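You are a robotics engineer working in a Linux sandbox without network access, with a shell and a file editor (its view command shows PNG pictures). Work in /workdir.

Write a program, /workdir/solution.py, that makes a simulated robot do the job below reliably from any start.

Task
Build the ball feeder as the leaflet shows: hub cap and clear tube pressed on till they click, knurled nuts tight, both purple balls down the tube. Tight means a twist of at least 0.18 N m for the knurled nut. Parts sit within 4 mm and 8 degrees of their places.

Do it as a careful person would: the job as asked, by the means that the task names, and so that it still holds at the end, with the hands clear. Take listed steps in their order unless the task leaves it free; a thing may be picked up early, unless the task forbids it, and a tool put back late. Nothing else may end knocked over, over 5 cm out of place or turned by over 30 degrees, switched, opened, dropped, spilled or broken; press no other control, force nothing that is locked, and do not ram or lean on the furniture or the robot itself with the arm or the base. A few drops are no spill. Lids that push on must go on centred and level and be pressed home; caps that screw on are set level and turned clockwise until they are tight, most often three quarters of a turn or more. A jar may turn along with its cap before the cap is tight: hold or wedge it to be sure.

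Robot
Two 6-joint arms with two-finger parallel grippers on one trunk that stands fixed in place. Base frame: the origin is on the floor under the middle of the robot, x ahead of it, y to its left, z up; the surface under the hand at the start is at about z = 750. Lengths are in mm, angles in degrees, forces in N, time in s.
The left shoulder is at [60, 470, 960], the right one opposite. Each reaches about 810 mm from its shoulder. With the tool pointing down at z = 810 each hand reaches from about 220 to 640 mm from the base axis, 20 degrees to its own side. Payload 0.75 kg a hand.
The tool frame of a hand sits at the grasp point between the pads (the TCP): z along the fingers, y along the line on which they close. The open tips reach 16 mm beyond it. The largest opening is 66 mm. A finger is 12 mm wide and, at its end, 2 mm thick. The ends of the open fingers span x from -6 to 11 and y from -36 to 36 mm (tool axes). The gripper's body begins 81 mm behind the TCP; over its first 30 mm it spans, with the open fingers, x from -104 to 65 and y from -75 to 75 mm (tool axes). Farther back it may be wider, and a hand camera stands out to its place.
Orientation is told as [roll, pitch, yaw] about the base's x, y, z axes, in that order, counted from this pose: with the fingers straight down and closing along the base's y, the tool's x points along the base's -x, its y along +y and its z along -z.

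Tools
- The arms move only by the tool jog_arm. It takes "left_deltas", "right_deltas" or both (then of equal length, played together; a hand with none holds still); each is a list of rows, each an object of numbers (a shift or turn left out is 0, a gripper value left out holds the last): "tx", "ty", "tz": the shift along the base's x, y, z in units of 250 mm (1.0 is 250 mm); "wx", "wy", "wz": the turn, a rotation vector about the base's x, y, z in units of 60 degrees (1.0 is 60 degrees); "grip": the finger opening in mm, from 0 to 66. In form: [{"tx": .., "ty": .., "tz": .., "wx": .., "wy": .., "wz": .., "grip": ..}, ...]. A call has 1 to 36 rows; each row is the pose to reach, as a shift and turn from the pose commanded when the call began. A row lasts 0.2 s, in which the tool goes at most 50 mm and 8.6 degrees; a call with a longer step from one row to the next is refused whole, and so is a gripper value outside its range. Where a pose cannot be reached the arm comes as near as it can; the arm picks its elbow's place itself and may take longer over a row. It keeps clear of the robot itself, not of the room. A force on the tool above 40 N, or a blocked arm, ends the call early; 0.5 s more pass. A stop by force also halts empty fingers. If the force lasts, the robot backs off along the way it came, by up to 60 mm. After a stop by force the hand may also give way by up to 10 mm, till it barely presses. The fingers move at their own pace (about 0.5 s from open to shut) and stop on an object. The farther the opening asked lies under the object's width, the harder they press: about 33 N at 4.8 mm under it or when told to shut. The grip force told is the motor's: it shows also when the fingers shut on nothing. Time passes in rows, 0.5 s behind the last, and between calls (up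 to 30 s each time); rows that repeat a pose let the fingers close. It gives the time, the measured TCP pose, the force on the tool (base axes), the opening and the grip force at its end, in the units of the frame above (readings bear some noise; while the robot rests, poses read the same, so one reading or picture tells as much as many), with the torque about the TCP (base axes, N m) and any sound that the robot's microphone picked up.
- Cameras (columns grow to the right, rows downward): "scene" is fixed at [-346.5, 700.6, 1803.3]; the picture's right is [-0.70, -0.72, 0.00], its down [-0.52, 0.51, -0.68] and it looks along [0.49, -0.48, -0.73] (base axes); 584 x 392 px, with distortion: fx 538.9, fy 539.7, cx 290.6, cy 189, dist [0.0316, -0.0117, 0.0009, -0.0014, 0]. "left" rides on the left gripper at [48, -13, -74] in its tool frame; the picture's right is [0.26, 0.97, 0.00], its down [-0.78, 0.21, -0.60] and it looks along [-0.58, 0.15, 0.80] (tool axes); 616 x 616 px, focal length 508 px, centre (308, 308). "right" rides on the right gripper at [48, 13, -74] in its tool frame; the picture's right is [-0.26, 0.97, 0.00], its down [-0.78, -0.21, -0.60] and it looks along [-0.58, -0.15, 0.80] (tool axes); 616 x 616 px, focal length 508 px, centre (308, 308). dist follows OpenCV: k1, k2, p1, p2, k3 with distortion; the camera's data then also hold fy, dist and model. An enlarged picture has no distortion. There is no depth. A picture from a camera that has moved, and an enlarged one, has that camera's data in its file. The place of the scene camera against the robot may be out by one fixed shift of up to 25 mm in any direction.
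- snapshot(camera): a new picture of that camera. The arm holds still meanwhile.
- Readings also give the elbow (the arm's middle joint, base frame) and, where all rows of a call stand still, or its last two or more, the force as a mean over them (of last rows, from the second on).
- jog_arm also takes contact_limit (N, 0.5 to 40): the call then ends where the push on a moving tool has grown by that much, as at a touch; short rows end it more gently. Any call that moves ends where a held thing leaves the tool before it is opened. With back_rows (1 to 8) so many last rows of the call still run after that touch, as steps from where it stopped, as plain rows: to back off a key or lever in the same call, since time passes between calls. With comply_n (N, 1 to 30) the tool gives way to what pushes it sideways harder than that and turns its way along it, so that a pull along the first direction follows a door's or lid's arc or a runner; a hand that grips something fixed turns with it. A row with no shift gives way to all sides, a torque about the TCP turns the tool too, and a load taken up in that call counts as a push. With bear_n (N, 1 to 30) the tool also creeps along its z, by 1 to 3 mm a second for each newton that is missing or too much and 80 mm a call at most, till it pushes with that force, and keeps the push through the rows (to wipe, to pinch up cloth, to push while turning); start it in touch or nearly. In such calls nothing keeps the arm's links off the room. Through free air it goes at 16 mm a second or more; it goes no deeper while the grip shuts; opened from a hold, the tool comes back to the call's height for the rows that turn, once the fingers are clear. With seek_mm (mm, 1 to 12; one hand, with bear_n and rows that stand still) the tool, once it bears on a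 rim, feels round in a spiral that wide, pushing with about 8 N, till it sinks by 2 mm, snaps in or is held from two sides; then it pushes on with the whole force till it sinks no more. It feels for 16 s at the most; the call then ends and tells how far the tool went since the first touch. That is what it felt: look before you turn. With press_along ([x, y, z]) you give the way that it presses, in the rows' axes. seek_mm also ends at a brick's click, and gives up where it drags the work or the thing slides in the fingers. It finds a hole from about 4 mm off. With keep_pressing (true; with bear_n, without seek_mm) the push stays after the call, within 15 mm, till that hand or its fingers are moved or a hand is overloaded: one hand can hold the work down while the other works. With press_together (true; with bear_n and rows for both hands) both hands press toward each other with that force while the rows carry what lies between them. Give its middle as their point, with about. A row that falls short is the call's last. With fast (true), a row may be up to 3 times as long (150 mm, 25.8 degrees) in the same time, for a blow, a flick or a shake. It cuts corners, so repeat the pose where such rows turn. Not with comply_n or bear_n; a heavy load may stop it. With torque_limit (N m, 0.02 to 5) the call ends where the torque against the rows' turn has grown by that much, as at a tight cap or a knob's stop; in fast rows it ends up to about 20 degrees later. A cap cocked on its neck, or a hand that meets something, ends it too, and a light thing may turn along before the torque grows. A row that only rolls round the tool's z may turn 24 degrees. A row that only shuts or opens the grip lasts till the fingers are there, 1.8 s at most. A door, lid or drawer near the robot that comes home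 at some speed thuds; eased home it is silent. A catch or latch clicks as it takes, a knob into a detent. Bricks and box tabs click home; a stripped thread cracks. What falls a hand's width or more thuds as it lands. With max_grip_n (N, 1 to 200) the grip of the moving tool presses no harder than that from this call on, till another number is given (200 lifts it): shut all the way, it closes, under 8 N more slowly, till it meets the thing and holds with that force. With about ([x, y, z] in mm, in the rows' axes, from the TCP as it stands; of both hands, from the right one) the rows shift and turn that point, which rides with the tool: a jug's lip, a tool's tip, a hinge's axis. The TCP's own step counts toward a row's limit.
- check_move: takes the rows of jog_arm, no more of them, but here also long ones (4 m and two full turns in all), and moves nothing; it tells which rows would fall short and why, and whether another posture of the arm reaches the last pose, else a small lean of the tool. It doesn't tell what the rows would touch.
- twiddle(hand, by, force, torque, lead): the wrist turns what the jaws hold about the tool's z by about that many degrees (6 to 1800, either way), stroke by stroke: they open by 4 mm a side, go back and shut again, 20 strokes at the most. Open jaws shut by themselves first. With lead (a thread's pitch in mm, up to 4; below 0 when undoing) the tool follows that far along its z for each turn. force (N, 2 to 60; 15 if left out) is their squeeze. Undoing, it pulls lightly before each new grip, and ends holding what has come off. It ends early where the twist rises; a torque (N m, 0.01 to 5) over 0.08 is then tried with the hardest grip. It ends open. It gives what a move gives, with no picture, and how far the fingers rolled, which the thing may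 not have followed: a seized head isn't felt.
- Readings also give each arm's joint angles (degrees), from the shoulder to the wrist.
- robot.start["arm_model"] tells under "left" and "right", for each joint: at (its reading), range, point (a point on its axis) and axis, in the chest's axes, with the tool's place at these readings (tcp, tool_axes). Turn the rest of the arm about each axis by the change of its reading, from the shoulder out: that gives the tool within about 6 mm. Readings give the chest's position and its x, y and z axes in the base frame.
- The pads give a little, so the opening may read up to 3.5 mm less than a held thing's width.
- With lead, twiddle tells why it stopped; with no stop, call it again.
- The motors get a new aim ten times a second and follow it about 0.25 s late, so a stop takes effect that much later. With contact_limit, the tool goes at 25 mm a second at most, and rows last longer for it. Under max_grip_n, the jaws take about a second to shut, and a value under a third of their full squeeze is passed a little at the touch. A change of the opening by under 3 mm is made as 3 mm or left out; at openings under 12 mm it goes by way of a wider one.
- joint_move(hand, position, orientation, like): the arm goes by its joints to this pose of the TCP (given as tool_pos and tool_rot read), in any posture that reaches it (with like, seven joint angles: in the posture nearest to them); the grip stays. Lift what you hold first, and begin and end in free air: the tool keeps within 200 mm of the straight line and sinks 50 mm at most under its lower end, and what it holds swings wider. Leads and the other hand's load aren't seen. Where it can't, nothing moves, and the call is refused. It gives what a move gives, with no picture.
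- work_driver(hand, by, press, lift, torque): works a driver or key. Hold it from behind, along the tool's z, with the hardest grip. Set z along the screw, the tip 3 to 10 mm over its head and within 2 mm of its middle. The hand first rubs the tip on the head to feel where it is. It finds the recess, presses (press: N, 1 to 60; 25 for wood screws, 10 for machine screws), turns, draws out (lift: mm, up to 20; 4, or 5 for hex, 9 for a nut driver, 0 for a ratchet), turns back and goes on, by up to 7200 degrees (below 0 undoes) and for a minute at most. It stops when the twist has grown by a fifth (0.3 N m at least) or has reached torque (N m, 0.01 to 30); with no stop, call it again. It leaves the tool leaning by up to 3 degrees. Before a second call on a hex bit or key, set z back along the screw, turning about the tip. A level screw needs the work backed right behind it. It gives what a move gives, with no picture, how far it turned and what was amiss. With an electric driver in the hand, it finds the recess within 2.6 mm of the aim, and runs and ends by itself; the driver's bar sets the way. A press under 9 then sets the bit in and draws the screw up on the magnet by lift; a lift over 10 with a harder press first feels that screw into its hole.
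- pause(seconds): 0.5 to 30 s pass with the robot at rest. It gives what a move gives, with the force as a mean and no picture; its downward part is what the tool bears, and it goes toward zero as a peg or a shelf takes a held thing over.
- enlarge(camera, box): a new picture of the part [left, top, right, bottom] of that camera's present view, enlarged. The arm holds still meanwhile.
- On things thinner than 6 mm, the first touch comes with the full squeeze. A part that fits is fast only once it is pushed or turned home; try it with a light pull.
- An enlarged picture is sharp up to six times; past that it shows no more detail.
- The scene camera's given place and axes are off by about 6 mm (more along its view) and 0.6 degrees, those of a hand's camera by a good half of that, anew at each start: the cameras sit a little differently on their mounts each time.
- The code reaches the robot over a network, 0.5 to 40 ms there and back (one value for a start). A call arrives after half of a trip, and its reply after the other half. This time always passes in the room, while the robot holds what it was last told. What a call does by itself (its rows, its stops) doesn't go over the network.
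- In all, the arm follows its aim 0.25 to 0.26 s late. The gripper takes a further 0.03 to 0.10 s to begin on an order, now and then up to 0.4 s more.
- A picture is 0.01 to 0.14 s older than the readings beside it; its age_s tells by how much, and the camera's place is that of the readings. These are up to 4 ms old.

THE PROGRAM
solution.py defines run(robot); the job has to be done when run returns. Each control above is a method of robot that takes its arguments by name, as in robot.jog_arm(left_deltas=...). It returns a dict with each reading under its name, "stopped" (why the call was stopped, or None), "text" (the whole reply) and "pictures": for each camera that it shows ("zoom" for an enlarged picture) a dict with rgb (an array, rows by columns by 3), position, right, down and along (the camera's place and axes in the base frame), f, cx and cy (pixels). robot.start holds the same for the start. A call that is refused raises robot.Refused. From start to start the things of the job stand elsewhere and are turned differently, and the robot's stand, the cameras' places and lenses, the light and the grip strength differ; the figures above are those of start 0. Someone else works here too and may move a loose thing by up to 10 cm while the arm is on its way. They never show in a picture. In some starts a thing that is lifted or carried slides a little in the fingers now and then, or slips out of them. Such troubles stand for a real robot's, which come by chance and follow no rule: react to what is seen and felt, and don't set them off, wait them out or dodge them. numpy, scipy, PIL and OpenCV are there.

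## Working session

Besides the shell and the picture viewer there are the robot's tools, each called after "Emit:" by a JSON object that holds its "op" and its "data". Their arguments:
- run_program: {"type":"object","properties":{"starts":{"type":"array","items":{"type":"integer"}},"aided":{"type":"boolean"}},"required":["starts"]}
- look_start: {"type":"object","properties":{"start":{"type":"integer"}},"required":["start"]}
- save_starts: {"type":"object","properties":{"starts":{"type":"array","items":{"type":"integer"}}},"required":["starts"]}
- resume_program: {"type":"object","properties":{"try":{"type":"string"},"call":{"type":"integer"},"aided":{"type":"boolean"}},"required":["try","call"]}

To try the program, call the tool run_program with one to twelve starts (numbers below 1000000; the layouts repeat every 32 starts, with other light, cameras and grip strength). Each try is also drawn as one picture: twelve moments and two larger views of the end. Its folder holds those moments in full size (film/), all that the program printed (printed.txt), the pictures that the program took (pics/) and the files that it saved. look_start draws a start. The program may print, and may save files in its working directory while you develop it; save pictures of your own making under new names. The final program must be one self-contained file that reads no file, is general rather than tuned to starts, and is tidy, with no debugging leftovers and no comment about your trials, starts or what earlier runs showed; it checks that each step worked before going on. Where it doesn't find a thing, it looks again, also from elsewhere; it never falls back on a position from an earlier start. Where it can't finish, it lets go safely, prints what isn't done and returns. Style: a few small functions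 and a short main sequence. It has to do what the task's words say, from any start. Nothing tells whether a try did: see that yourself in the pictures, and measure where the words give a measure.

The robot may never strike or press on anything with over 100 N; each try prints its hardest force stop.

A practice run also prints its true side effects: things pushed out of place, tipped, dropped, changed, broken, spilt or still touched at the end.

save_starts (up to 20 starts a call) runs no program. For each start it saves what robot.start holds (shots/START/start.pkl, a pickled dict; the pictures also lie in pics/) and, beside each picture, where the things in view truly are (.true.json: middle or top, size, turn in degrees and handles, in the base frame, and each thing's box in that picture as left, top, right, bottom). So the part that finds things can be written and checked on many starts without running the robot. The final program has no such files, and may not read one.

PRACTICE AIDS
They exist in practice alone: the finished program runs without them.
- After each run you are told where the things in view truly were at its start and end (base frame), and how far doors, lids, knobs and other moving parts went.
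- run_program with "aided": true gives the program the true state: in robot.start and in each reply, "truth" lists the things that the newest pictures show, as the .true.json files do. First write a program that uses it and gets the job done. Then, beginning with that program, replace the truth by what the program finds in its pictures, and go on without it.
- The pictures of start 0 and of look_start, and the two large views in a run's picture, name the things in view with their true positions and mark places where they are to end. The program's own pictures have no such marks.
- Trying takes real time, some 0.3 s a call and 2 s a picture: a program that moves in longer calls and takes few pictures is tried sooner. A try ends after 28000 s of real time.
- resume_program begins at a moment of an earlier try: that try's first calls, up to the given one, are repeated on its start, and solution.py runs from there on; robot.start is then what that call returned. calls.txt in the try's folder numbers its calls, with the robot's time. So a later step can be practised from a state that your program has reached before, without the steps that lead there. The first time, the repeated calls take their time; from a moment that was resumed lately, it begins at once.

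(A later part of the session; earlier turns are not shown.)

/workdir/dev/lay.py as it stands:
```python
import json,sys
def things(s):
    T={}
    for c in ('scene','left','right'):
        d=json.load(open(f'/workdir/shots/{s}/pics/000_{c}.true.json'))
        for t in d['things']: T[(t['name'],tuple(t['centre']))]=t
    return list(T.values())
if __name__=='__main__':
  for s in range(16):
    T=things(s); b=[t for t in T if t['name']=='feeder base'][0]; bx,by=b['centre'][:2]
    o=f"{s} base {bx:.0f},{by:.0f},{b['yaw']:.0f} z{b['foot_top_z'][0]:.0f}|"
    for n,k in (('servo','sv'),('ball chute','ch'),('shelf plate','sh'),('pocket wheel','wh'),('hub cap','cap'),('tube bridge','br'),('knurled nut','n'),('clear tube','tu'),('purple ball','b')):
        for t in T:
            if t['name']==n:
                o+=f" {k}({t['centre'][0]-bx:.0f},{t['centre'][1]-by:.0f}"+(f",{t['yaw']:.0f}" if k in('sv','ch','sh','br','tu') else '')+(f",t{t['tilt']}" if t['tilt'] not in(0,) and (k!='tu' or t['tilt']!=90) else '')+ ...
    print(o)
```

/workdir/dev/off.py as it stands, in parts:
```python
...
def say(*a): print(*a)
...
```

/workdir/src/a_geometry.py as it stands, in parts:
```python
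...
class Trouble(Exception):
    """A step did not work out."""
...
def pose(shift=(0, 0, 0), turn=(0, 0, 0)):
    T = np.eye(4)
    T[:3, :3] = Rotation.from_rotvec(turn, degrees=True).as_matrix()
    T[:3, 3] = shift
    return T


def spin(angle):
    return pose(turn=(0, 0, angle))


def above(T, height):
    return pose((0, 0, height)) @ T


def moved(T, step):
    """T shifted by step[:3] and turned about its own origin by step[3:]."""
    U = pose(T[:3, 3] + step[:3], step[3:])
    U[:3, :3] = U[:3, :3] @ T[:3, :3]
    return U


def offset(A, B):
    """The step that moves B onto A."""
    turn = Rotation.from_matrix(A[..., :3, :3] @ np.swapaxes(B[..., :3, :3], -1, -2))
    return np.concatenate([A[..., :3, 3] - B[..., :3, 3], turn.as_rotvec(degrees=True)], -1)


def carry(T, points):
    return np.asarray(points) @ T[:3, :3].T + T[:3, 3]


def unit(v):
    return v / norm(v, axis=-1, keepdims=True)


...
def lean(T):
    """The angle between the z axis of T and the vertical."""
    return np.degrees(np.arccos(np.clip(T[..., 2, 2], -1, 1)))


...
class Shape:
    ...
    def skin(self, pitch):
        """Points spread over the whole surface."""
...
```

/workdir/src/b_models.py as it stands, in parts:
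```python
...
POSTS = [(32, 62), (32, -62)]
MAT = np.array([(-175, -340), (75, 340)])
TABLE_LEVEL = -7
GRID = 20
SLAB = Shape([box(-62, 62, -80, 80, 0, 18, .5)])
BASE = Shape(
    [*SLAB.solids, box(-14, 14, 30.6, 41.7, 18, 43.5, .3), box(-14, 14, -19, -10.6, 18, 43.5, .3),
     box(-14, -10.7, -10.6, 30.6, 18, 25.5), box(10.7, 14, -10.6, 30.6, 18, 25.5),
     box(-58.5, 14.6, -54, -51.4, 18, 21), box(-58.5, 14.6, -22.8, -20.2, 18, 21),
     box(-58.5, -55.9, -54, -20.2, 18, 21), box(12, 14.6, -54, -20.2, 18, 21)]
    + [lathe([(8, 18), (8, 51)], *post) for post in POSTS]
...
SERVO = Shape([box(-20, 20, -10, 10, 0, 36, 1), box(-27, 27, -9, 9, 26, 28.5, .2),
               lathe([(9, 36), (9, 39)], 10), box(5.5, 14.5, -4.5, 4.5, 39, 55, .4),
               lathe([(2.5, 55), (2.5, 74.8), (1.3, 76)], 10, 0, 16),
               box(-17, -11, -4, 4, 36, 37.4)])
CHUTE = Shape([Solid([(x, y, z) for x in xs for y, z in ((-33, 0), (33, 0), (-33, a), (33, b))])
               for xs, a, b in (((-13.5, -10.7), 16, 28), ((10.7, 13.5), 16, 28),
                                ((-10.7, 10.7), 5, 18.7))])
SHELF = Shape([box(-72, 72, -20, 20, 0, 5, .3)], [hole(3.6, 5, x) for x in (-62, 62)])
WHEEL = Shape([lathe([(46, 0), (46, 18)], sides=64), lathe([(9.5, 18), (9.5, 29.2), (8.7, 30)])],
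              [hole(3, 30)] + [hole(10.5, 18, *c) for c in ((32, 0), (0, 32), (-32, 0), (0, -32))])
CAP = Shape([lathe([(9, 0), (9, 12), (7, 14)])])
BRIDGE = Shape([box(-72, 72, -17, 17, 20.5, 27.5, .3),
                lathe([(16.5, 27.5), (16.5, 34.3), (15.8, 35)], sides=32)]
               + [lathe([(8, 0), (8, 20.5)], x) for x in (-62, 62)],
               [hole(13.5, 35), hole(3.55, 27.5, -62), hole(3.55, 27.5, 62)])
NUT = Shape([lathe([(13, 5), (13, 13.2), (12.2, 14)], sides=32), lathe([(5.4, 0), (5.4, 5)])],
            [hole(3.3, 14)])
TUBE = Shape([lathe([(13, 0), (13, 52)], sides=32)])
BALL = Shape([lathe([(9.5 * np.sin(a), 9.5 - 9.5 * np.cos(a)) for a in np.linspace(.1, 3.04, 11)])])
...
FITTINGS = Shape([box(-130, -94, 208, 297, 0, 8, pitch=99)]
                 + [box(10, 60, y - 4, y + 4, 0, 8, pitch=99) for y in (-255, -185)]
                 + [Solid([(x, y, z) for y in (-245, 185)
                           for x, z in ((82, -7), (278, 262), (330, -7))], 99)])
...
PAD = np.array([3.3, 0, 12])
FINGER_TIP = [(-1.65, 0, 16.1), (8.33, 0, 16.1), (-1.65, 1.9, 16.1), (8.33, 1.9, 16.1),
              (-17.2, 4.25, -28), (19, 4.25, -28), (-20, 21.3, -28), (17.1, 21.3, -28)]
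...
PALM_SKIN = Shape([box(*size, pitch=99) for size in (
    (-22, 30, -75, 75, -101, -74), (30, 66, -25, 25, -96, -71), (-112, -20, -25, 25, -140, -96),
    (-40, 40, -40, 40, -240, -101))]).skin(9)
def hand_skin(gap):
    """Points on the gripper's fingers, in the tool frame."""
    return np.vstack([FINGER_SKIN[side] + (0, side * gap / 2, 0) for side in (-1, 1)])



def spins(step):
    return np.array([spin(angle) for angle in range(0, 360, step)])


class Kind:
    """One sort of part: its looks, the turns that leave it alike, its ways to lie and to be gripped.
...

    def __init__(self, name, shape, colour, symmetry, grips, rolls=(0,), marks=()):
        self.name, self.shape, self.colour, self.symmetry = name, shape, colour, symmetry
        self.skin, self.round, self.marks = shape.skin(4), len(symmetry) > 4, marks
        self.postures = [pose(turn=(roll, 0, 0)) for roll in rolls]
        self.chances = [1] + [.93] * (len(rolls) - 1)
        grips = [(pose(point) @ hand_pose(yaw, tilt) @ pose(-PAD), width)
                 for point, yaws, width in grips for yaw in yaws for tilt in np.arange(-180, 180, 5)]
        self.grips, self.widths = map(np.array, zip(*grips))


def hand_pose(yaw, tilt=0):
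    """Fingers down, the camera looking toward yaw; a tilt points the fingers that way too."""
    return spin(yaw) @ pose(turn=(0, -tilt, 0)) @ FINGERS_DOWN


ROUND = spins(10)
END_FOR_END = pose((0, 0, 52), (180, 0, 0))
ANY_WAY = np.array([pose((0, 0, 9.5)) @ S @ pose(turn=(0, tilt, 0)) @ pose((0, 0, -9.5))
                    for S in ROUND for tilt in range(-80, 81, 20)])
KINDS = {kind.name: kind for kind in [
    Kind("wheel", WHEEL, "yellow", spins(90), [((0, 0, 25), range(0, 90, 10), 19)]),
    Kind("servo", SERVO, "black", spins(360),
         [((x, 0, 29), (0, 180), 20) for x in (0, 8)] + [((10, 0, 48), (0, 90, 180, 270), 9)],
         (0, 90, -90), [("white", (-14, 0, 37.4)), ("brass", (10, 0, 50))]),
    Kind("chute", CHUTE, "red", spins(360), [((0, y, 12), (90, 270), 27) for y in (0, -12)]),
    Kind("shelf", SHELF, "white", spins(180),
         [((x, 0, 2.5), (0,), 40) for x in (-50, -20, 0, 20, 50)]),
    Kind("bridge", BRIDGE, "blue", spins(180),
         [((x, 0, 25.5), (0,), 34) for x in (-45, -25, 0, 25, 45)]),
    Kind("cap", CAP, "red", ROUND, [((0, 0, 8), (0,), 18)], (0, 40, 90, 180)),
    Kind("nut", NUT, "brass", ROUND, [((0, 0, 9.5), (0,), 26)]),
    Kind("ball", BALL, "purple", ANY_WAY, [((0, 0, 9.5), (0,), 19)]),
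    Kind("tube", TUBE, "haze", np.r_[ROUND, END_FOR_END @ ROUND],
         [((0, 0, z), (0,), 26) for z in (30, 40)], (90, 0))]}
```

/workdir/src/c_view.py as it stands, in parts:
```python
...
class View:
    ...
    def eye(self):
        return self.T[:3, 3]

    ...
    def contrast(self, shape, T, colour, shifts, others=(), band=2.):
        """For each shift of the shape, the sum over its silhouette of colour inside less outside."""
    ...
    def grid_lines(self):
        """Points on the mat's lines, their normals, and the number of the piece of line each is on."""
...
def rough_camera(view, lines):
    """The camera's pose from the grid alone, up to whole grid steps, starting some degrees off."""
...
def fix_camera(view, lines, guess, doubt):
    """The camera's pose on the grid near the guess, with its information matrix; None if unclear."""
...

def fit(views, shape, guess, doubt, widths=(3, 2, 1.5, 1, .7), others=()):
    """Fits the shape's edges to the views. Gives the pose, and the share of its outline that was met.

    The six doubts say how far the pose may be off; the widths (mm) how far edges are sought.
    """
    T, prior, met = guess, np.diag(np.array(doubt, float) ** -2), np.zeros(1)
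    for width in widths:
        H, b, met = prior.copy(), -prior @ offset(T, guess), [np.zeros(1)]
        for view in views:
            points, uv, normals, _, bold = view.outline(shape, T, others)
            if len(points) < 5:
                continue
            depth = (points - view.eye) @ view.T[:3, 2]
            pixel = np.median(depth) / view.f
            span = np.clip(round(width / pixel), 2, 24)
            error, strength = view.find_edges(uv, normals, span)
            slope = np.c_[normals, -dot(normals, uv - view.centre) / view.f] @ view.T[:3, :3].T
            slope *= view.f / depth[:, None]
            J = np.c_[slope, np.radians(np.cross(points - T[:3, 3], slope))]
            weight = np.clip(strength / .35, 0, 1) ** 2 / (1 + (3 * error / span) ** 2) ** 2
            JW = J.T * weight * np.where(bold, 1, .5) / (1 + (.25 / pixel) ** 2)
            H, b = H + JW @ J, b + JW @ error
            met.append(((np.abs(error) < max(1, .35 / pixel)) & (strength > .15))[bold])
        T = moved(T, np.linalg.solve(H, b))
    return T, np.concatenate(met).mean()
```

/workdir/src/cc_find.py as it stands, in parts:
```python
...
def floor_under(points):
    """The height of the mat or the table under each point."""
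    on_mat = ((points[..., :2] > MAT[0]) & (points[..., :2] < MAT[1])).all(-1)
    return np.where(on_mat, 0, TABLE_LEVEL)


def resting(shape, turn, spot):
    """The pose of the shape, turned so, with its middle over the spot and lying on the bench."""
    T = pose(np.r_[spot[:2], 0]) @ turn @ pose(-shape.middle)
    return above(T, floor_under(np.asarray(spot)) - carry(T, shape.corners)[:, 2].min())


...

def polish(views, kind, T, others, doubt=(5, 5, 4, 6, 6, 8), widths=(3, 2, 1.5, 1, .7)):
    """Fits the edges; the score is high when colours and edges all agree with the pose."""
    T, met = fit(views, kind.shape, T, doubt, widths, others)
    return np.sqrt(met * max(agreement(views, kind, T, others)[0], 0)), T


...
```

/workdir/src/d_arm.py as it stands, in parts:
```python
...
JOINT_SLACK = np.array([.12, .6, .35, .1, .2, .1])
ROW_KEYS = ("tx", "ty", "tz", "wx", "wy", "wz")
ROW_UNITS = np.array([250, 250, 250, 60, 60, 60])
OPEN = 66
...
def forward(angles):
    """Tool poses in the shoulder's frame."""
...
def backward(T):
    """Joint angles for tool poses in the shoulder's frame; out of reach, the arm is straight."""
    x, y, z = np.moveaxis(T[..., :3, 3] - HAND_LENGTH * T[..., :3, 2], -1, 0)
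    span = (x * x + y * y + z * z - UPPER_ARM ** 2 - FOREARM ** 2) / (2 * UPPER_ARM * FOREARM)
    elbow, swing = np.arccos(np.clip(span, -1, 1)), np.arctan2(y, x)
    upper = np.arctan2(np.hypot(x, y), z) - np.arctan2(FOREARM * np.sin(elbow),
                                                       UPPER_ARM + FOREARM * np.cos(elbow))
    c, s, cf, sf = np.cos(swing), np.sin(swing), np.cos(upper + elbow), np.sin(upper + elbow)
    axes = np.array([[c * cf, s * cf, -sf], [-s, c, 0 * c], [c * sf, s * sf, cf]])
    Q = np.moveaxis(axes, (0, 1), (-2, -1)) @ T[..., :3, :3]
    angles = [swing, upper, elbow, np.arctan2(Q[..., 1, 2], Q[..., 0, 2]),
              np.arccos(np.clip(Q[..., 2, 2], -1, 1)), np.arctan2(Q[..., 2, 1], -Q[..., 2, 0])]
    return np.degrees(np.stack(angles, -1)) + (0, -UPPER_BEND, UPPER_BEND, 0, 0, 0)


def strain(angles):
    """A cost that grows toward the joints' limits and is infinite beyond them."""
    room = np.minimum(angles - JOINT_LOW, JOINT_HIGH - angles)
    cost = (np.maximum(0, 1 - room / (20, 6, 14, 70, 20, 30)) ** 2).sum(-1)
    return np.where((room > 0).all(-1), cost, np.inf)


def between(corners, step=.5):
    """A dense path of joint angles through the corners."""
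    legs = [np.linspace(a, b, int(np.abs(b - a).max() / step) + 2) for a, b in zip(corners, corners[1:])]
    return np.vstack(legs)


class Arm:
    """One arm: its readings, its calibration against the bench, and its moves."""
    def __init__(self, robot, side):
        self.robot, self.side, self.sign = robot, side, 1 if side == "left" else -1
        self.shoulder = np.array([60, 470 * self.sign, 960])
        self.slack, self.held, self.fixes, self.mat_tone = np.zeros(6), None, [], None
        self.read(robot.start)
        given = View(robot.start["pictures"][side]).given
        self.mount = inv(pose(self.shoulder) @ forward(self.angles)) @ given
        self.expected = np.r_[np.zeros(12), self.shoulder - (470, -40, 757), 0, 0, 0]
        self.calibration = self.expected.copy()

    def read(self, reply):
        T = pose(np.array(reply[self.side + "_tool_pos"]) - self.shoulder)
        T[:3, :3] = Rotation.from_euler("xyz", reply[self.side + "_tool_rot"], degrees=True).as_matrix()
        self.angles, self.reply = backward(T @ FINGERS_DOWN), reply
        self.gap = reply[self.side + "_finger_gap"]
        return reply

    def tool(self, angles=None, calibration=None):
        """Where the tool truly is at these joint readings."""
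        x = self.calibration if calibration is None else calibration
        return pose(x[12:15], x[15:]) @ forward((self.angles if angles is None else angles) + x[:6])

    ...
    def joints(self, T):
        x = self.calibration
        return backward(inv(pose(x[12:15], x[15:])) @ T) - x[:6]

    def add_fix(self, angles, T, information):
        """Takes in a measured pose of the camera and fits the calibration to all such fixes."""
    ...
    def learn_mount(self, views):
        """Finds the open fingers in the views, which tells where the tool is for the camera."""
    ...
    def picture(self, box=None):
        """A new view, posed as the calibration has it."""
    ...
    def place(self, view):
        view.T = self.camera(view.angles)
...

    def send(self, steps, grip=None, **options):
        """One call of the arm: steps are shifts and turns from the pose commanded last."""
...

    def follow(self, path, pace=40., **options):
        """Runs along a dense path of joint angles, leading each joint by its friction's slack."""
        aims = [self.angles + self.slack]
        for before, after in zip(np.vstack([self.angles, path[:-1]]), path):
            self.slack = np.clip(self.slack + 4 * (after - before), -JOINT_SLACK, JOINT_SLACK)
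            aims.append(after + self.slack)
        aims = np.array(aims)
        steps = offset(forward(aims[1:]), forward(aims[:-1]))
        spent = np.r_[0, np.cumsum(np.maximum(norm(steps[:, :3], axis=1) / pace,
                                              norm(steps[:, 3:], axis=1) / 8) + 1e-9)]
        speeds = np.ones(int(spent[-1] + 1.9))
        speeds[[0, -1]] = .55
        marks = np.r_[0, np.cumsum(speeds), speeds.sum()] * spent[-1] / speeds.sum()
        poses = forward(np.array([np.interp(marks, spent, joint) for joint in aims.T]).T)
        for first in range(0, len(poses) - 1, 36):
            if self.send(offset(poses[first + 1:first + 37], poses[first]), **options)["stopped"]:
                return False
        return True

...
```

```bash
cd /workdir && cp -r src /workdir/tmp/src_ctx3 && python3 - <<'EOF'
import re
def sub(f,a,b,n=1):
    s=open(f).read(); assert s.count(a)>=1,(f,a); open(f,'w').write(s.replace(a,b) if n==0 else s.replace(a,b,n))
# fit about a pivot
sub('src/c_view.py','''def fit(views, shape, guess, doubt, widths=(3, 2, 1.5, 1, .7), others=()):
    """Fits the shape's edges to the views. Gives the pose, and the share of its outline that was met.

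    The six doubts say how far the pose may be off; the widths (mm) how far edges are sought.
    """
    T, prior, met = guess, np.diag(np.array(doubt, float) ** -2), np.zeros(1)
    for width in widths:
        H, b, met = prior.copy(), -prior @ offset(T, guess), [np.zeros(1)]
''','''def fit(views, shape, guess, doubt, widths=(3, 2, 1.5, 1, .7), others=(), pivot=None):
    """Fits the shape's edges to the views. Gives the pose, and the share of its outline that was met.

    The doubts say how far it may have shifted and turned about the pivot; the widths (mm) how far
    edges are sought.
    """
    first = frame = pose(carry(guess, shape.middle) if pivot is None else pivot)
    T, prior, met = guess, np.diag(np.array(doubt, float) ** -2), np.zeros(1)
    for width in widths:
        H, b, met = prior.copy(), -prior @ offset(frame, first), [np.zeros(1)]
''')
sub('src/c_view.py','np.cross(points - T[:3, 3], slope))]\n            weight','np.cross(points - frame[:3, 3], slope))]\n            weight')
sub('src/c_view.py','''        T = moved(T, np.linalg.solve(H, b))
    return T, np''','''        frame = moved(frame, np.linalg.solve(H, b))
        T = frame @ inv(first) @ guess
    return T, np''')
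sub('src/cc_find.py','''def polish(views, kind, T, others, doubt=(5, 5, 4, 6, 6, 8), widths=(3, 2, 1.5, 1, .7)):
    """Fits the edges; the score is high when colours and edges all agree with the pose."""
    T, met = fit(views, kind.shape, T, doubt, widths, others)''','''def polish(views, kind, T, others, doubt=(5, 5, 4, 6, 6, 8), widths=(3, 2, 1.5, 1, .7), pivot=None):
    """Fits the edges; the score is high when colours and edges all agree with the pose."""
    T, met = fit(views, kind.shape, T, doubt, widths, others, pivot)''')
# arm
sub('src/d_arm.py','np.arccos(np.clip(span, -1, 1)), np.arctan2(y, x)','np.arccos(np.clip(span, -1, .985)), np.arctan2(y, x)')
sub('src/d_arm.py','out of reach, the arm is straight.','out of reach, the arm is stretched.')
sub('src/d_arm.py','''ROW_KEYS =''','''JOINT_STIFFNESS = np.array([43, 265, 227, 10, 37, 10])  # N m per radian
ROW_KEYS =''')
sub('src/d_arm.py','''        self.read(robot.start)
''','''        self.read(robot.start)
        self.aimed = self.angles
''')
s=open('src/d_arm.py').read()
i=s.index('    def follow(self')
s=s[:i]+'''    def origin(self, trust):
        """Where a move starts: with full trust at the readings, with none where the last was aimed."""
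        return self.aimed + trust * (self.angles - self.aimed)

    def follow(self, path, pace=40., trust=1., **options):
        """Runs along a dense path of joint angles, leading each joint by its friction's slack."""
        path = np.vstack([self.origin(trust), path])
        aims = [path[0] + self.slack]
        for before, after in zip(path, path[1:]):
            self.slack = np.clip(self.slack + 4 * (after - before), -JOINT_SLACK, JOINT_SLACK)
            aims.append(after + self.slack)
        aims, self.aimed = np.array(aims), path[-1]
        steps = offset(forward(aims[1:]), forward(aims[:-1]))
        spent = np.r_[0, np.cumsum(np.maximum(norm(steps[:, :3], axis=1) / pace,
                                              norm(steps[:, 3:], axis=1) / 8) + 1e-9)]
        speeds = np.ones(int(spent[-1] + 1.9))
        speeds[[0, -1]] = .55
        marks = np.r_[0, np.cumsum(speeds), speeds.sum()] * spent[-1] / speeds.sum()
        poses = forward(np.array([np.interp(marks, spent, joint) for joint in aims.T]).T)
        for first in range(0, len(poses) - 1, 36):
            reply = self.send(offset(poses[first + 1:first + 37], poses[first]), **options)
            if reply["stopped"]:
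                self.aimed = self.angles
                raise Trouble("the %s arm was stopped: %s" % (self.side, reply["stopped"]))

    def straight(self, *goals, pace=10., trust=1., **options):
        """Moves the tool along straight lines through the poses."""
        path, start = [], self.tool(self.origin(trust))
        for goal in goals:
            step = offset(goal, start)
            n = int(norm(step) / 2) + 2
            path += [moved(start, step * k / n) for k in range(1, n + 1)]
            start = goal
        self.follow(self.joints(np.array(path)), pace, trust, **options)

    def push(self, point, force):
        """Leads the soft joints past their readings so that the point presses straight down."""
        local = carry(inv(self.tool()), point)
        sinks = [point[2] - carry(T, local)[2] for T in self.tool(self.angles + .01 * np.eye(6))]
        torques = force * np.array(sinks) / np.radians(.01) / 1000
        lead = np.degrees(torques / JOINT_STIFFNESS)
        self.follow(between([self.aimed, self.angles + lead], .1), 6, 0)

    def grip(self, opening, rows=1, **options):
        return self.send(np.zeros((rows, 6)), opening, **options)
'''
open('src/d_arm.py','w').write(s)
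EOF
cat > src/e_bench.py <<'EOF'


# ---------------------------------------------------------------- the bench

SIGHT_LINE = unit(np.array([-.38, 0, .95]))
# For the left arm (mirrored for the right): the point looked at, its distance, yaw and tilt.
BASE_VIEWS = [((-20, 0, 20), 290, -70, -10), ((-30, 20, 20), 290, 5, 10)]
MAT_VIEWS = [((-150, 40, 0), 330, -50, -18), ((-20, 190, 0), 330, -10, 0),
             ((-165, 170, 0), 330, -40, -22), ((-150, 320, 0), 330, 30, -15),
             ((-30, 360, 0), 330, -20, -10)]


class Part:
    """One part of the kit, and its seat on the part that takes it (its host; None is the base).

    The entry is how far above its seat the part first meets something.
    """

    def __init__(self, name, host, seat, entry):
        self.name, self.kind, self.host, self.seat, self.entry = name, KINDS[name], host, seat, entry
        self.T, self.hold, self.mounted = None, None, False


def kit():
    """The parts in the leaflet's order."""
    servo = Part("servo", None, pose((0, 10, 18), (0, 0, -90)), 25.5)
    bridge = Part("bridge", None, pose((32, 0, 56), (0, 0, 90)), 43)
    tube = Part("tube", bridge, pose((0, 0, 28)), 7)
    return [servo, Part("chute", None, pose((-22, -37.1, 18), (0, 0, -90)), 3),
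            Part("shelf", None, pose((32, 0, 51), (0, 0, 90)), 48),
            Part("wheel", servo, pose((10, 0, 39)), 37), Part("cap", servo, pose((10, 0, 69)), 7),
            bridge, *[Part("nut", None, pose((*post, 83.5)), 15.5) for post in POSTS],
            tube, *[Part("ball", tube, pose((0, 0, 49)), 3) for _ in range(2)]]


class Bench:
    """What is known of the work place, and looking and moving about in it."""

    def __init__(self, robot):
        self.robot, self.arms = robot, [Arm(robot, "left"), Arm(robot, "right")]
        self.base, self.parts = np.eye(4), kit()

    def things(self, but=()):
        """The shape and pose of all that stands on the bench."""
        return [(BASE, self.base), (FITTINGS, np.eye(4))] + [
            (p.kind.shape, p.T) for p in self.parts if p.T is not None and p not in but]

    def seat(self, part):
        return (part.host.T if part.host else self.base) @ part.seat

    def clearance(self, points, but=(), reach=30.):
        """How near the points come to the bench or to anything on it."""
        on_mat = ((points[:, :2] > MAT[0] - 2) & (points[:, :2] < MAT[1] + 2)).all(1)
        reach = min(reach, (points[:, 2] - np.where(on_mat, 0, TABLE_LEVEL)).min())
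        low, high = points.min(0), points.max(0)
        for shape, T in self.things(but):
            middle = carry(T, shape.middle)
            if norm(middle - np.clip(middle, low, high)) < shape.radius + reach:
                reach = shape.distance(carry(inv(T), points), reach)
        return reach

    def load(self, arm):
        """Points on the hand and on what it holds, in the tool frame."""
        points = [PALM_SKIN, hand_skin(arm.gap)[::4]]
        if arm.held:
            points.append(carry(arm.held.hold, arm.held.kind.skin))
        return np.vstack(points)

    def travel(self, arm, goal, grip=None):
        """Goes to the joint angles in an arc that is high enough, with the other arm out of the way."""
        for other in self.arms:
            if other is not arm:
                self.park(other)
        self.arc(arm, goal, grip)

    def arc(self, arm, goal, grip=None):
        load, ends, options = self.load(arm), np.array([arm.angles, goal]), []
        heights = arm.tool(ends)[:, 2, 3]
        levers = np.radians(norm(forward(ends)[:, :2, 3], axis=1))
        for level in (0, 70, 100, 130, 170, 210, 250, 300):
            tops = ends - np.outer(np.maximum(level - heights, 0) / levers, np.eye(6)[1])
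            gaps = [self.clearance(carry(T, load)) for T in arm.tool(between(tops, 2.5))]
            options.append((min(gaps), -level, tops))
            if min(gaps) > 25:
                break
        tops = max(options, key=lambda option: option[:2])[2]
        arm.follow(between([ends[0], *tops, ends[1]]), grip=grip)

    def park(self, arm):
        goal = np.array([-8 * arm.sign, 5, 85, 0, 90, 0])
        if np.abs(arm.angles - goal).max() > 5:
            self.arc(arm, goal)

    def aim(self, arm, point, distance, yaw, tilt, lowest=0):
        """Joint angles from which the camera sees the point well, turned about as wished."""
        wishes = [(abs(a) / 30 + abs(b - tilt) / 10, hand_pose(yaw + a, b))
                  for a in range(-180, 180, 15) for b in np.r_[tilt, -40:51:10]]
        costs, poses = map(np.array, zip(*wishes))
        poses[:, :3, 3] = point - poses[:, :3, :3] @ (arm.mount[:3, 3] * (1, 0, 1) + distance * SIGHT_LINE)
        angles, load = arm.joints(poses), self.load(arm)
        costs = costs + strain(angles) + np.where(poses[:, 2, 3] < lowest, np.inf, 0)
        for i in np.argsort(costs)[:np.isfinite(costs).sum()]:
            if self.clearance(carry(poses[i], load)) > 22:
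                return angles[i]
        return None

    def look(self, arm, box=None):
        """Takes a picture and lets its grid lines refine the arm's calibration."""
        view = arm.picture(box)
        fix = fix_camera(view, view.grid_lines(), view.T, (2, .5))
        say("   look", fix and offset(fix[0], view.T))
        if fix:
            arm.add_fix(view.angles, *fix)
            arm.place(view)
        return view

    def anchor(self, arm, view, reach):
        """Fixes a camera that is far off: the grid gives all but whole steps, the base gives those."""
        lines = view.grid_lines()
        fix = len(lines[0]) > 400 and fix_camera(view, lines, rough_camera(view, lines), (10, 2))
        if not fix:
            return False
        steps, scores = np.arange(-reach, reach + 1, GRID), []
        shifts = [pose((x, y, 0)) for x in steps for y in steps]
        for shift in shifts:
            view.T = shift @ fix[0]
            total, count = view.contrast(SLAB, np.eye(4), "wood", np.zeros((1, 3)), band=4)
            scores.append(total[0] / (count + 150))
        best = np.argsort(scores)[::-1]
        if scores[best[0]] < .35 or scores[best[0]] < 1.15 * scores[best[1]]:
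            return False
        arm.add_fix(view.angles, shifts[best[0]] @ fix[0], fix[1])
        return True

    def calibrate(self, arm):
        """Finds the base from high up, then views it from several sides."""
        views = []
        for x, y, yaw in ((300, 130, -20), (340, 40, -30), (270, 200, -15), (380, 120, -40), (300, 0, 0)):
            T = pose((x, y * arm.sign, 1060) - arm.shoulder) @ hand_pose(yaw * arm.sign)
            self.travel(arm, backward(T), OPEN)
            views.append(arm.picture())
            if self.anchor(arm, views[-1], 220):
                break
        else:
            raise Trouble("the feeder's base was not found")
        for point, distance, yaw, tilt in BASE_VIEWS:
            point = np.multiply(point, (1, arm.sign, 1))
            self.travel(arm, self.aim(arm, point, distance, yaw * arm.sign, tilt, 150))
            views.append(arm.picture())
            self.anchor(arm, views[-1], 40)
        views += self.sweep(arm)
        if not arm.learn_mount(views[:4]) and not arm.learn_mount(views[4:]):
            raise Trouble("the %s camera does not show its fingers" % arm.side)
        for view in views:
            arm.place(view)
        return views

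    def sweep(self, arm, turn=0):
        """Views of this arm's half of the mat."""
        views = []
        for point, distance, yaw, tilt in MAT_VIEWS:
            point = np.multiply(point, (1, arm.sign, 1))
            goal = self.aim(arm, point, distance, (yaw + turn) * arm.sign, tilt, 150)
            if goal is not None:
                self.travel(arm, goal, OPEN)
                views.append(self.look(arm))
        return views

    def nearest_arm(self, point):
        return min(self.arms, key=lambda arm: norm(arm.calibration[12:14] - point[:2]))

    def view_round(self, arm, point, distance, turns, tilt=0):
        """Views of the point from several sides."""
        x, y = point[:2] - arm.calibration[12:14]
        views = []
        for turn in turns:
            goal = self.aim(arm, point, distance, np.degrees(np.arctan2(y, x)) + turn, tilt, 70)
            if goal is not None:
                self.travel(arm, goal, OPEN)
                views.append(self.look(arm))
        return views

    def follow_base(self, views, others=()):
        """Fits the base, which may have slid, and takes along what is mounted on it."""
        others = self.things()[1:] + list(others)
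        T, met = fit(views, BASE, self.base, (3, 3, .05, .02, .02, 2), (3, 2, 1.5, 1, .7, .5), others)
        say("   base", offset(T, np.eye(4)), "met %.2f" % met)
        if met > .4:
            for part in self.parts:
                if part.mounted:
                    part.T = T @ inv(self.base) @ part.T
            self.base = T
        return met > .4
EOF
cat > src/f_plan.py <<'EOF'


# ---------------------------------------------------------------- choosing grips

APPROACH = 70
HAND_CORNERS = np.vstack([PALM_SKIN[ConvexHull(PALM_SKIN).vertices], FINGER_TIP])
PUT_DOWN_COST = 4


def reach_costs(arm, tools, lift):
    """How awkward the tool poses are for the arm, with the way to them from behind and from above."""
    stages = (tools, tools @ pose((0, 0, -APPROACH)), above(tools, lift))
    tilt, roll = 180 - lean(tools), np.abs(tools[..., 2, 1])
    return np.max([strain(arm.joints(T)) for T in stages], 0) + (tilt / 45) ** 2 + (roll / .15) ** 2


def finger_room(bench, part, T, tool, gap):
    """How much room the hand has round the part at the pose T."""
    palm = carry(tool, PALM_SKIN)
    return min(bench.clearance(carry(tool, hand_skin(gap)), [part], 8),
               bench.clearance(palm, [part], 24) / 3, part.kind.shape.distance(carry(inv(T), palm), 16) / 2)


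def crowding(room):
    return 6 * (1 - min(room, 8) / 8) ** 2 if room > .8 else np.inf


class Station:
    """A place of a part, and for each arm, like pose and grip what it costs to hold the part there."""

    def __init__(self, bench, part, T, lift=40, rest=False):
        self.bench, self.part, self.T, self.rest, self.checked = bench, part, T, rest, set()
        self.poses = T @ part.kind.symmetry
        self.tools = self.poses[:, None] @ part.kind.grips
        lowest = (self.tools[..., 2, :3] @ HAND_CORNERS.T).min(-1) + self.tools[..., 2, 3]
        usable = (np.abs(self.tools[..., 2, 1]) < .21) & (self.tools[..., 2, 2] < -.15)
        usable &= lowest > floor_under(T[:3, 3]) + .8
        self.costs = np.full((2,) + usable.shape, np.inf)
        if usable.any():
            for costs, arm in zip(self.costs, bench.arms):
                costs[usable] = reach_costs(arm, self.tools[usable], lift)

    def check(self, side, grip):
        """Adds the cost of crowding to the best like pose. True if it was added before."""
        like = self.costs[side, :, grip].argmin()
        if (like, grip) in self.checked:
            return True
        gap = self.part.kind.widths[grip] + 7
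        room = finger_room(self.bench, self.part, self.T, self.tools[like, grip], gap)
        self.costs[:, like, grip] += crowding(room)
        self.checked.add((like, grip))
        return False


def rest_stations(bench, part):
    """Free places on the mat where the part can be put down to be gripped anew."""
    kind, others, stations = part.kind, bench.things([part]), []
    obstacles = np.vstack([carry(T, shape.skin(15)) for shape, T in others[:1] + others[2:]]
                          + [FITTINGS.skin(25)])[:, :2]
    middle = (bench.arms[0].calibration[13] + bench.arms[1].calibration[13]) / 2
    spots = np.array([(x, y) for x in range(-150, 41, 10) for y in range(-300, 301, 10)], float)
    room = norm(spots[:, None] - obstacles, axis=2).min(1)
    worth = np.minimum(room, kind.shape.radius + 40) - .1 * np.abs(spots[:, 1] - middle)
    for _ in range(10):
        spot = spots[worth.argmax()]
        worth[norm(spots - spot, axis=1) < 45] = -np.inf
        for posture in kind.stands:
            for yaw in range(0, 360 // len(kind.symmetry) if posture[2, 2] > .99 else 360, 20):
                T = resting(kind.shape, spin(yaw) @ posture, spot)
                points = carry(T, kind.skin)
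                if floor_under(points + (-8, 0, 0)).min() == 0 and bench.clearance(
                        points + (0, 0, 12), [part], 12) > 11 and norm(
                        points[::5, None, :2] - obstacles, axis=2).min() > 12:
                    stations.append(Station(bench, part, T, rest=True))
    return stations


def cheapest_route(stations):
    """The cost and the carries (from, to, arm, grip) that bring a part from the first to the last."""
    grip_costs = stations[0].part.kind.grip_costs
    costs = np.array([station.costs.min(1) for station in stations])
    while True:
        to_go, rounds = np.r_[np.full(len(stations) - 1, np.inf), 0], []
        for _ in range(4 if len(stations) > 2 else 1):
            arrive = costs + to_go[:, None, None]
            arrive[0] = np.inf
            total = (costs + arrive.min(0) + grip_costs).reshape(len(stations), -1)
            rounds.append((total.argmin(1), arrive.argmin(0)))
            to_go = np.r_[total.min(1)[:-1] + PUT_DOWN_COST, 0]
        if not np.isfinite(to_go[0]):
            return np.inf, []
        route, here = [], 0
        for choices, targets in rounds[::-1]:
            side, grip = divmod(choices[here], len(grip_costs))
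            route.append((here, targets[side, grip], side, grip))
            here = targets[side, grip]
            if here == len(stations) - 1:
                break
        fresh = [k for a, b, side, grip in route for k in (a, b) if not stations[k].check(side, grip)]
        if not fresh:
            return to_go[0] - PUT_DOWN_COST, [(stations[a], stations[b], *way) for a, b, *way in route]
        for k in fresh:
            costs[k] = stations[k].costs.min(1)


def levelled(kind, T):
    """The like pose of a round part whose y axis is level."""
    if kind.name == "ball":
        return pose(carry(T, kind.shape.middle) - kind.shape.middle)
    return T @ spin(np.degrees(np.arctan2(T[2, 1], T[2, 0]))) if kind.round else T


def plan(bench, part):
    """The next carry: the arm, the part's pose, the grip, and a place to rest it or None for its seat."""
    here = Station(bench, part, levelled(part.kind, part.T))
    seat = Station(bench, part, bench.seat(part), part.entry + 30)
    cost, route = cheapest_route([here, seat])
    if cost > PUT_DOWN_COST + 3:
        cost, route = cheapest_route([here, *rest_stations(bench, part), seat])
    if not route:
        raise Trouble("no way to carry the " + part.name)
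    _, target, side, grip = route[0]
    say("plan", part.name, "cost %.1f" % cost, [(bench.arms[s].side, divmod(int(g), 72)[0], "tilts", [round(float(180 - lean(k.tools[k.costs[s, :, g].argmin(), g]))) for k in (a, b)], b.T[:3, 3].round()) for a, b, s, g in route])
    return bench.arms[side], here.poses[here.costs[side, :, grip].argmin()], grip, target.T if target.rest else None
EOF
python3 - <<'EOF'
def sub(f,a,b,n=1):
    s=open(f).read(); assert s.count(a)>=1,(f,a); open(f,'w').write(s.replace(a,b,n))
f='/workdir/src/b_models.py'
sub(f,'''        grips = [(pose(point) @ hand_pose(yaw, tilt) @ pose(-PAD), width)
                 for point, yaws, width in grips for yaw in yaws for tilt in np.arange(-180, 180, 5)]
        self.grips, self.widths = map(np.array, zip(*grips))''','''        self.stands = [np.eye(4)] + [pose(turn=(roll, 0, 0)) for roll in stands]
        grips = [(pose(point) @ hand_pose(yaw, tilt) @ pose(-PAD), width, cost)
                 for point, yaws, width, cost in grips for yaw in yaws for tilt in range(-180, 180, 5)]
        self.grips, self.widths, self.grip_costs = map(np.array, zip(*grips))''')
sub(f,'rolls=(0,), marks=()):','rolls=(0,), marks=(), stands=()):')
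s=open(f).read(); i=s.index('KINDS = {')
s=s[:i]+'''KINDS = {kind.name: kind for kind in [
    Kind("wheel", WHEEL, "yellow", spins(90), [((0, 0, 26), range(0, 90, 10), 19, 0)]),
    Kind("servo", SERVO, "black", spins(360),
         [((x, 0, 29), (0, 180), 20, 0) for x in (0, 8)] + [((10, 0, 48), (0, 90, 180, 270), 9, 1)],
         (0, 90, -90), [("white", (-14, 0, 37.4)), ("brass", (10, 0, 50))]),
    Kind("chute", CHUTE, "red", spins(360), [((0, y, 13), (90, 270), 27, -y / 20) for y in (0, -12)]),
    Kind("shelf", SHELF, "white", spins(180),
         [((x, 0, 2.5), (0,), 40, abs(x) / 40) for x in (-50, -20, 0, 20, 50)]),
    Kind("bridge", BRIDGE, "blue", spins(180),
         [((x, 0, 25.5), (0,), 34, abs(x) / 40) for x in (-45, -25, 0, 25, 45)]),
    Kind("cap", CAP, "red", ROUND, [((0, 0, 9), (0,), 18, 0)], (0, 40, 90, 180)),
    Kind("nut", NUT, "brass", ROUND, [((0, 0, 10), (0,), 26, 0)]),
    Kind("ball", BALL, "purple", ANY_WAY, [((0, 0, 9.5), (0,), 19, 0)]),
    Kind("tube", TUBE, "haze", np.r_[ROUND, END_FOR_END @ ROUND],
         [((0, 0, z), (0,), 26, 0) for z in (30, 40)], (90, 0), stands=(90,))]}
'''
open(f,'w').write(s)
EOF
cat > dev/t12.py <<'EOF'
# offline planner test with the true layouts
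exec(open('/workdir/dev/off.py').read())
import lay
NAMES={'servo':'servo','chute':'ball chute','shelf':'shelf plate','wheel':'pocket wheel','cap':'hub cap','bridge':'tube bridge','nut':'knurled nut','tube':'clear tube','ball':'purple ball'}
class R: pass
def mock(s):
    r=R(); r.start=pickle.load(open('/workdir/shots/%d/start.pkl'%s,'rb')); bench=Bench(r); TT=lay.things(s); b=[t for t in TT if t['name']=='feeder base'][0]['centre']; o=np.array([b[0],b[1],757])
    for arm in bench.arms: arm.calibration[12:15]=arm.shoulder-o
    for p in bench.parts:
        c=[t for t in TT if t['name']==NAMES[p.name]]
        if not c: p.T=resting(p.kind.shape,np.eye(4),(-150,0)); continue
        t=c[0]; TT.remove(t); tilt=t['tilt']
        turn=spin(t['yaw']+(90 if p.name in('tube',) else 0))@pose(turn=(tilt if tilt>10 else 0,0,0))
        p.T=resting(p.kind.shape,turn,np.array(t['centre'])-o)
        if p.name=='shelf': p.T=above(p.T,8)
    return bench
if __name__=='__main__':
  for s in map(int,sys.argv[1:]):
    bench=mock(s); print('start',s)
    for p in bench.parts:
        t0=time.time()
        try: plan(bench,p)
        except Trouble as e: print('  !!',e)
        if time.time()-t0>1: print('   %.1fs'%(time.time()-t0))
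        p.T=bench.seat(p); p.mounted=True
        if p.name=='ball': p.T=None
EOF
export OMP_NUM_THREADS=1; time python3 dev/t12.py 0 6 10
```

```text
start 0
plan servo cost 0.0 [('left', 1, 'tilts', [0, 0], array([ 0., 10., 18.]))]
plan chute cost 1.2 [('left', 3, 'tilts', [5, 5], array([-22., -37.,  18.]))]
plan shelf cost 4.2 [('right', 4, 'tilts', [10, 10], array([32.,  0., 51.]))]
plan wheel cost 0.0 [('left', 0, 'tilts', [0, 0], array([ 0.,  0., 57.]))]
plan cap cost 1.6 [('left', 0, 'tilts', [5, 5], array([ 0.,  0., 87.]))]
   1.5s
plan bridge cost 4.9 [('right', 4, 'tilts', [15, 15], array([32.,  0., 56.]))]
plan nut cost 1.2 [('left', 0, 'tilts', [5, 5], array([32., 62., 84.]))]
   1.1s
plan nut cost 1.7 [('right', 0, 'tilts', [10, 10], array([ 32., -62.,  84.]))]
plan tube cost 2.4 [('left', 1, 'tilts', [40, 50], array([32.,  0., 84.]))]
plan ball cost 3.9 [('left', 0, 'tilts', [0, 0], array([ 32.,   0., 133.]))]
   19.7s
plan ball cost 4.1 [('left', 0, 'tilts', [0, 0], array([ 32.,   0., 133.]))]
   12.7s
start 6
plan servo cost 6.1 [('left', 1, 'tilts', [15, 15], array([-90.,  40.,   0.])), ('right', 7, 'tilts', [30, 30], array([ 0., 10., 18.]))]
plan chute cost 1.8 [('right', 2, 'tilts', [15, 15], array([-22., -37.,  18.]))]
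plan shelf cost 7.2 [('right', 4, 'tilts', [30, 30], array([32.,  0., 51.]))]
plan wheel cost 1.6 [('left', 5, 'tilts', [40, 40], array([ 0.,  0., 57.]))]
plan cap cost 5.4 [('right', 0, 'tilts', [4, 40], array([ 0.,  0., 87.]))]
plan bridge cost 6.5 [('right', 0, 'tilts', [35, 35], array([32.,  0., 56.]))]
plan nut cost 4.4 [('left', 0, 'tilts', [30, 30], array([32., 62., 84.]))]
plan nut cost 2.8 [('right', 0, 'tilts', [20, 20], array([ 32., -62.,  84.]))]
plan tube cost 2.3 [('left', 0, 'tilts', [40, 50], array([32.,  0., 84.]))]
plan ball cost 9.4 [('left', 0, 'tilts', [0, 80], array([ 32.,   0., 133.]))]
   7.3s
plan ball cost 9.4 [('left', 0, 'tilts', [0, 80], array([ 32.,   0., 133.]))]
   11.4s
start 10
plan servo cost 5.3 [('left', 1, 'tilts', [25, 25], array([-120.,   50.,    0.])), ('right', 0, 'tilts', [20, 20], array([ 0., 10., 18.]))]
plan chute cost 5.3 [('left', 0, 'tilts', [0, 0], array([-150.,   90.,    0.])), ('right', 3, 'tilts', [5, 5], array([-22., -37.,  18.]))]
   1.1s
plan shelf cost 5.4 [('right', 4, 'tilts', [20, 20], array([32.,  0., 51.]))]
plan wheel cost 3.0 [('left', 3, 'tilts', [50, 50], array([ 0.,  0., 57.]))]
plan cap cost 5.9 [('left', 0, 'tilts', [35, 55], array([ 0.,  0., 87.]))]
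plan bridge cost 5.6 [('right', 0, 'tilts', [25, 25], array([32.,  0., 56.]))]
plan nut cost 4.2 [('right', 0, 'tilts', [30, 30], array([32., 62., 84.]))]
plan nut cost 2.0 [('right', 0, 'tilts', [10, 10], array([ 32., -62.,  84.]))]
plan tube cost 2.4 [('right', 1, 'tilts', [35, 55], array([32.,  0., 84.]))]
plan ball cost 9.8 [('left', 0, 'tilts', [0, 80], array([ 32.,   0., 133.]))]
   14.2s
plan ball cost 9.8 [('left', 0, 'tilts', [0, 80], array([ 32.,   0., 133.]))]
   14.8s
real	1m33.380s
user	1m32.626s
sys	0m0.381s
```

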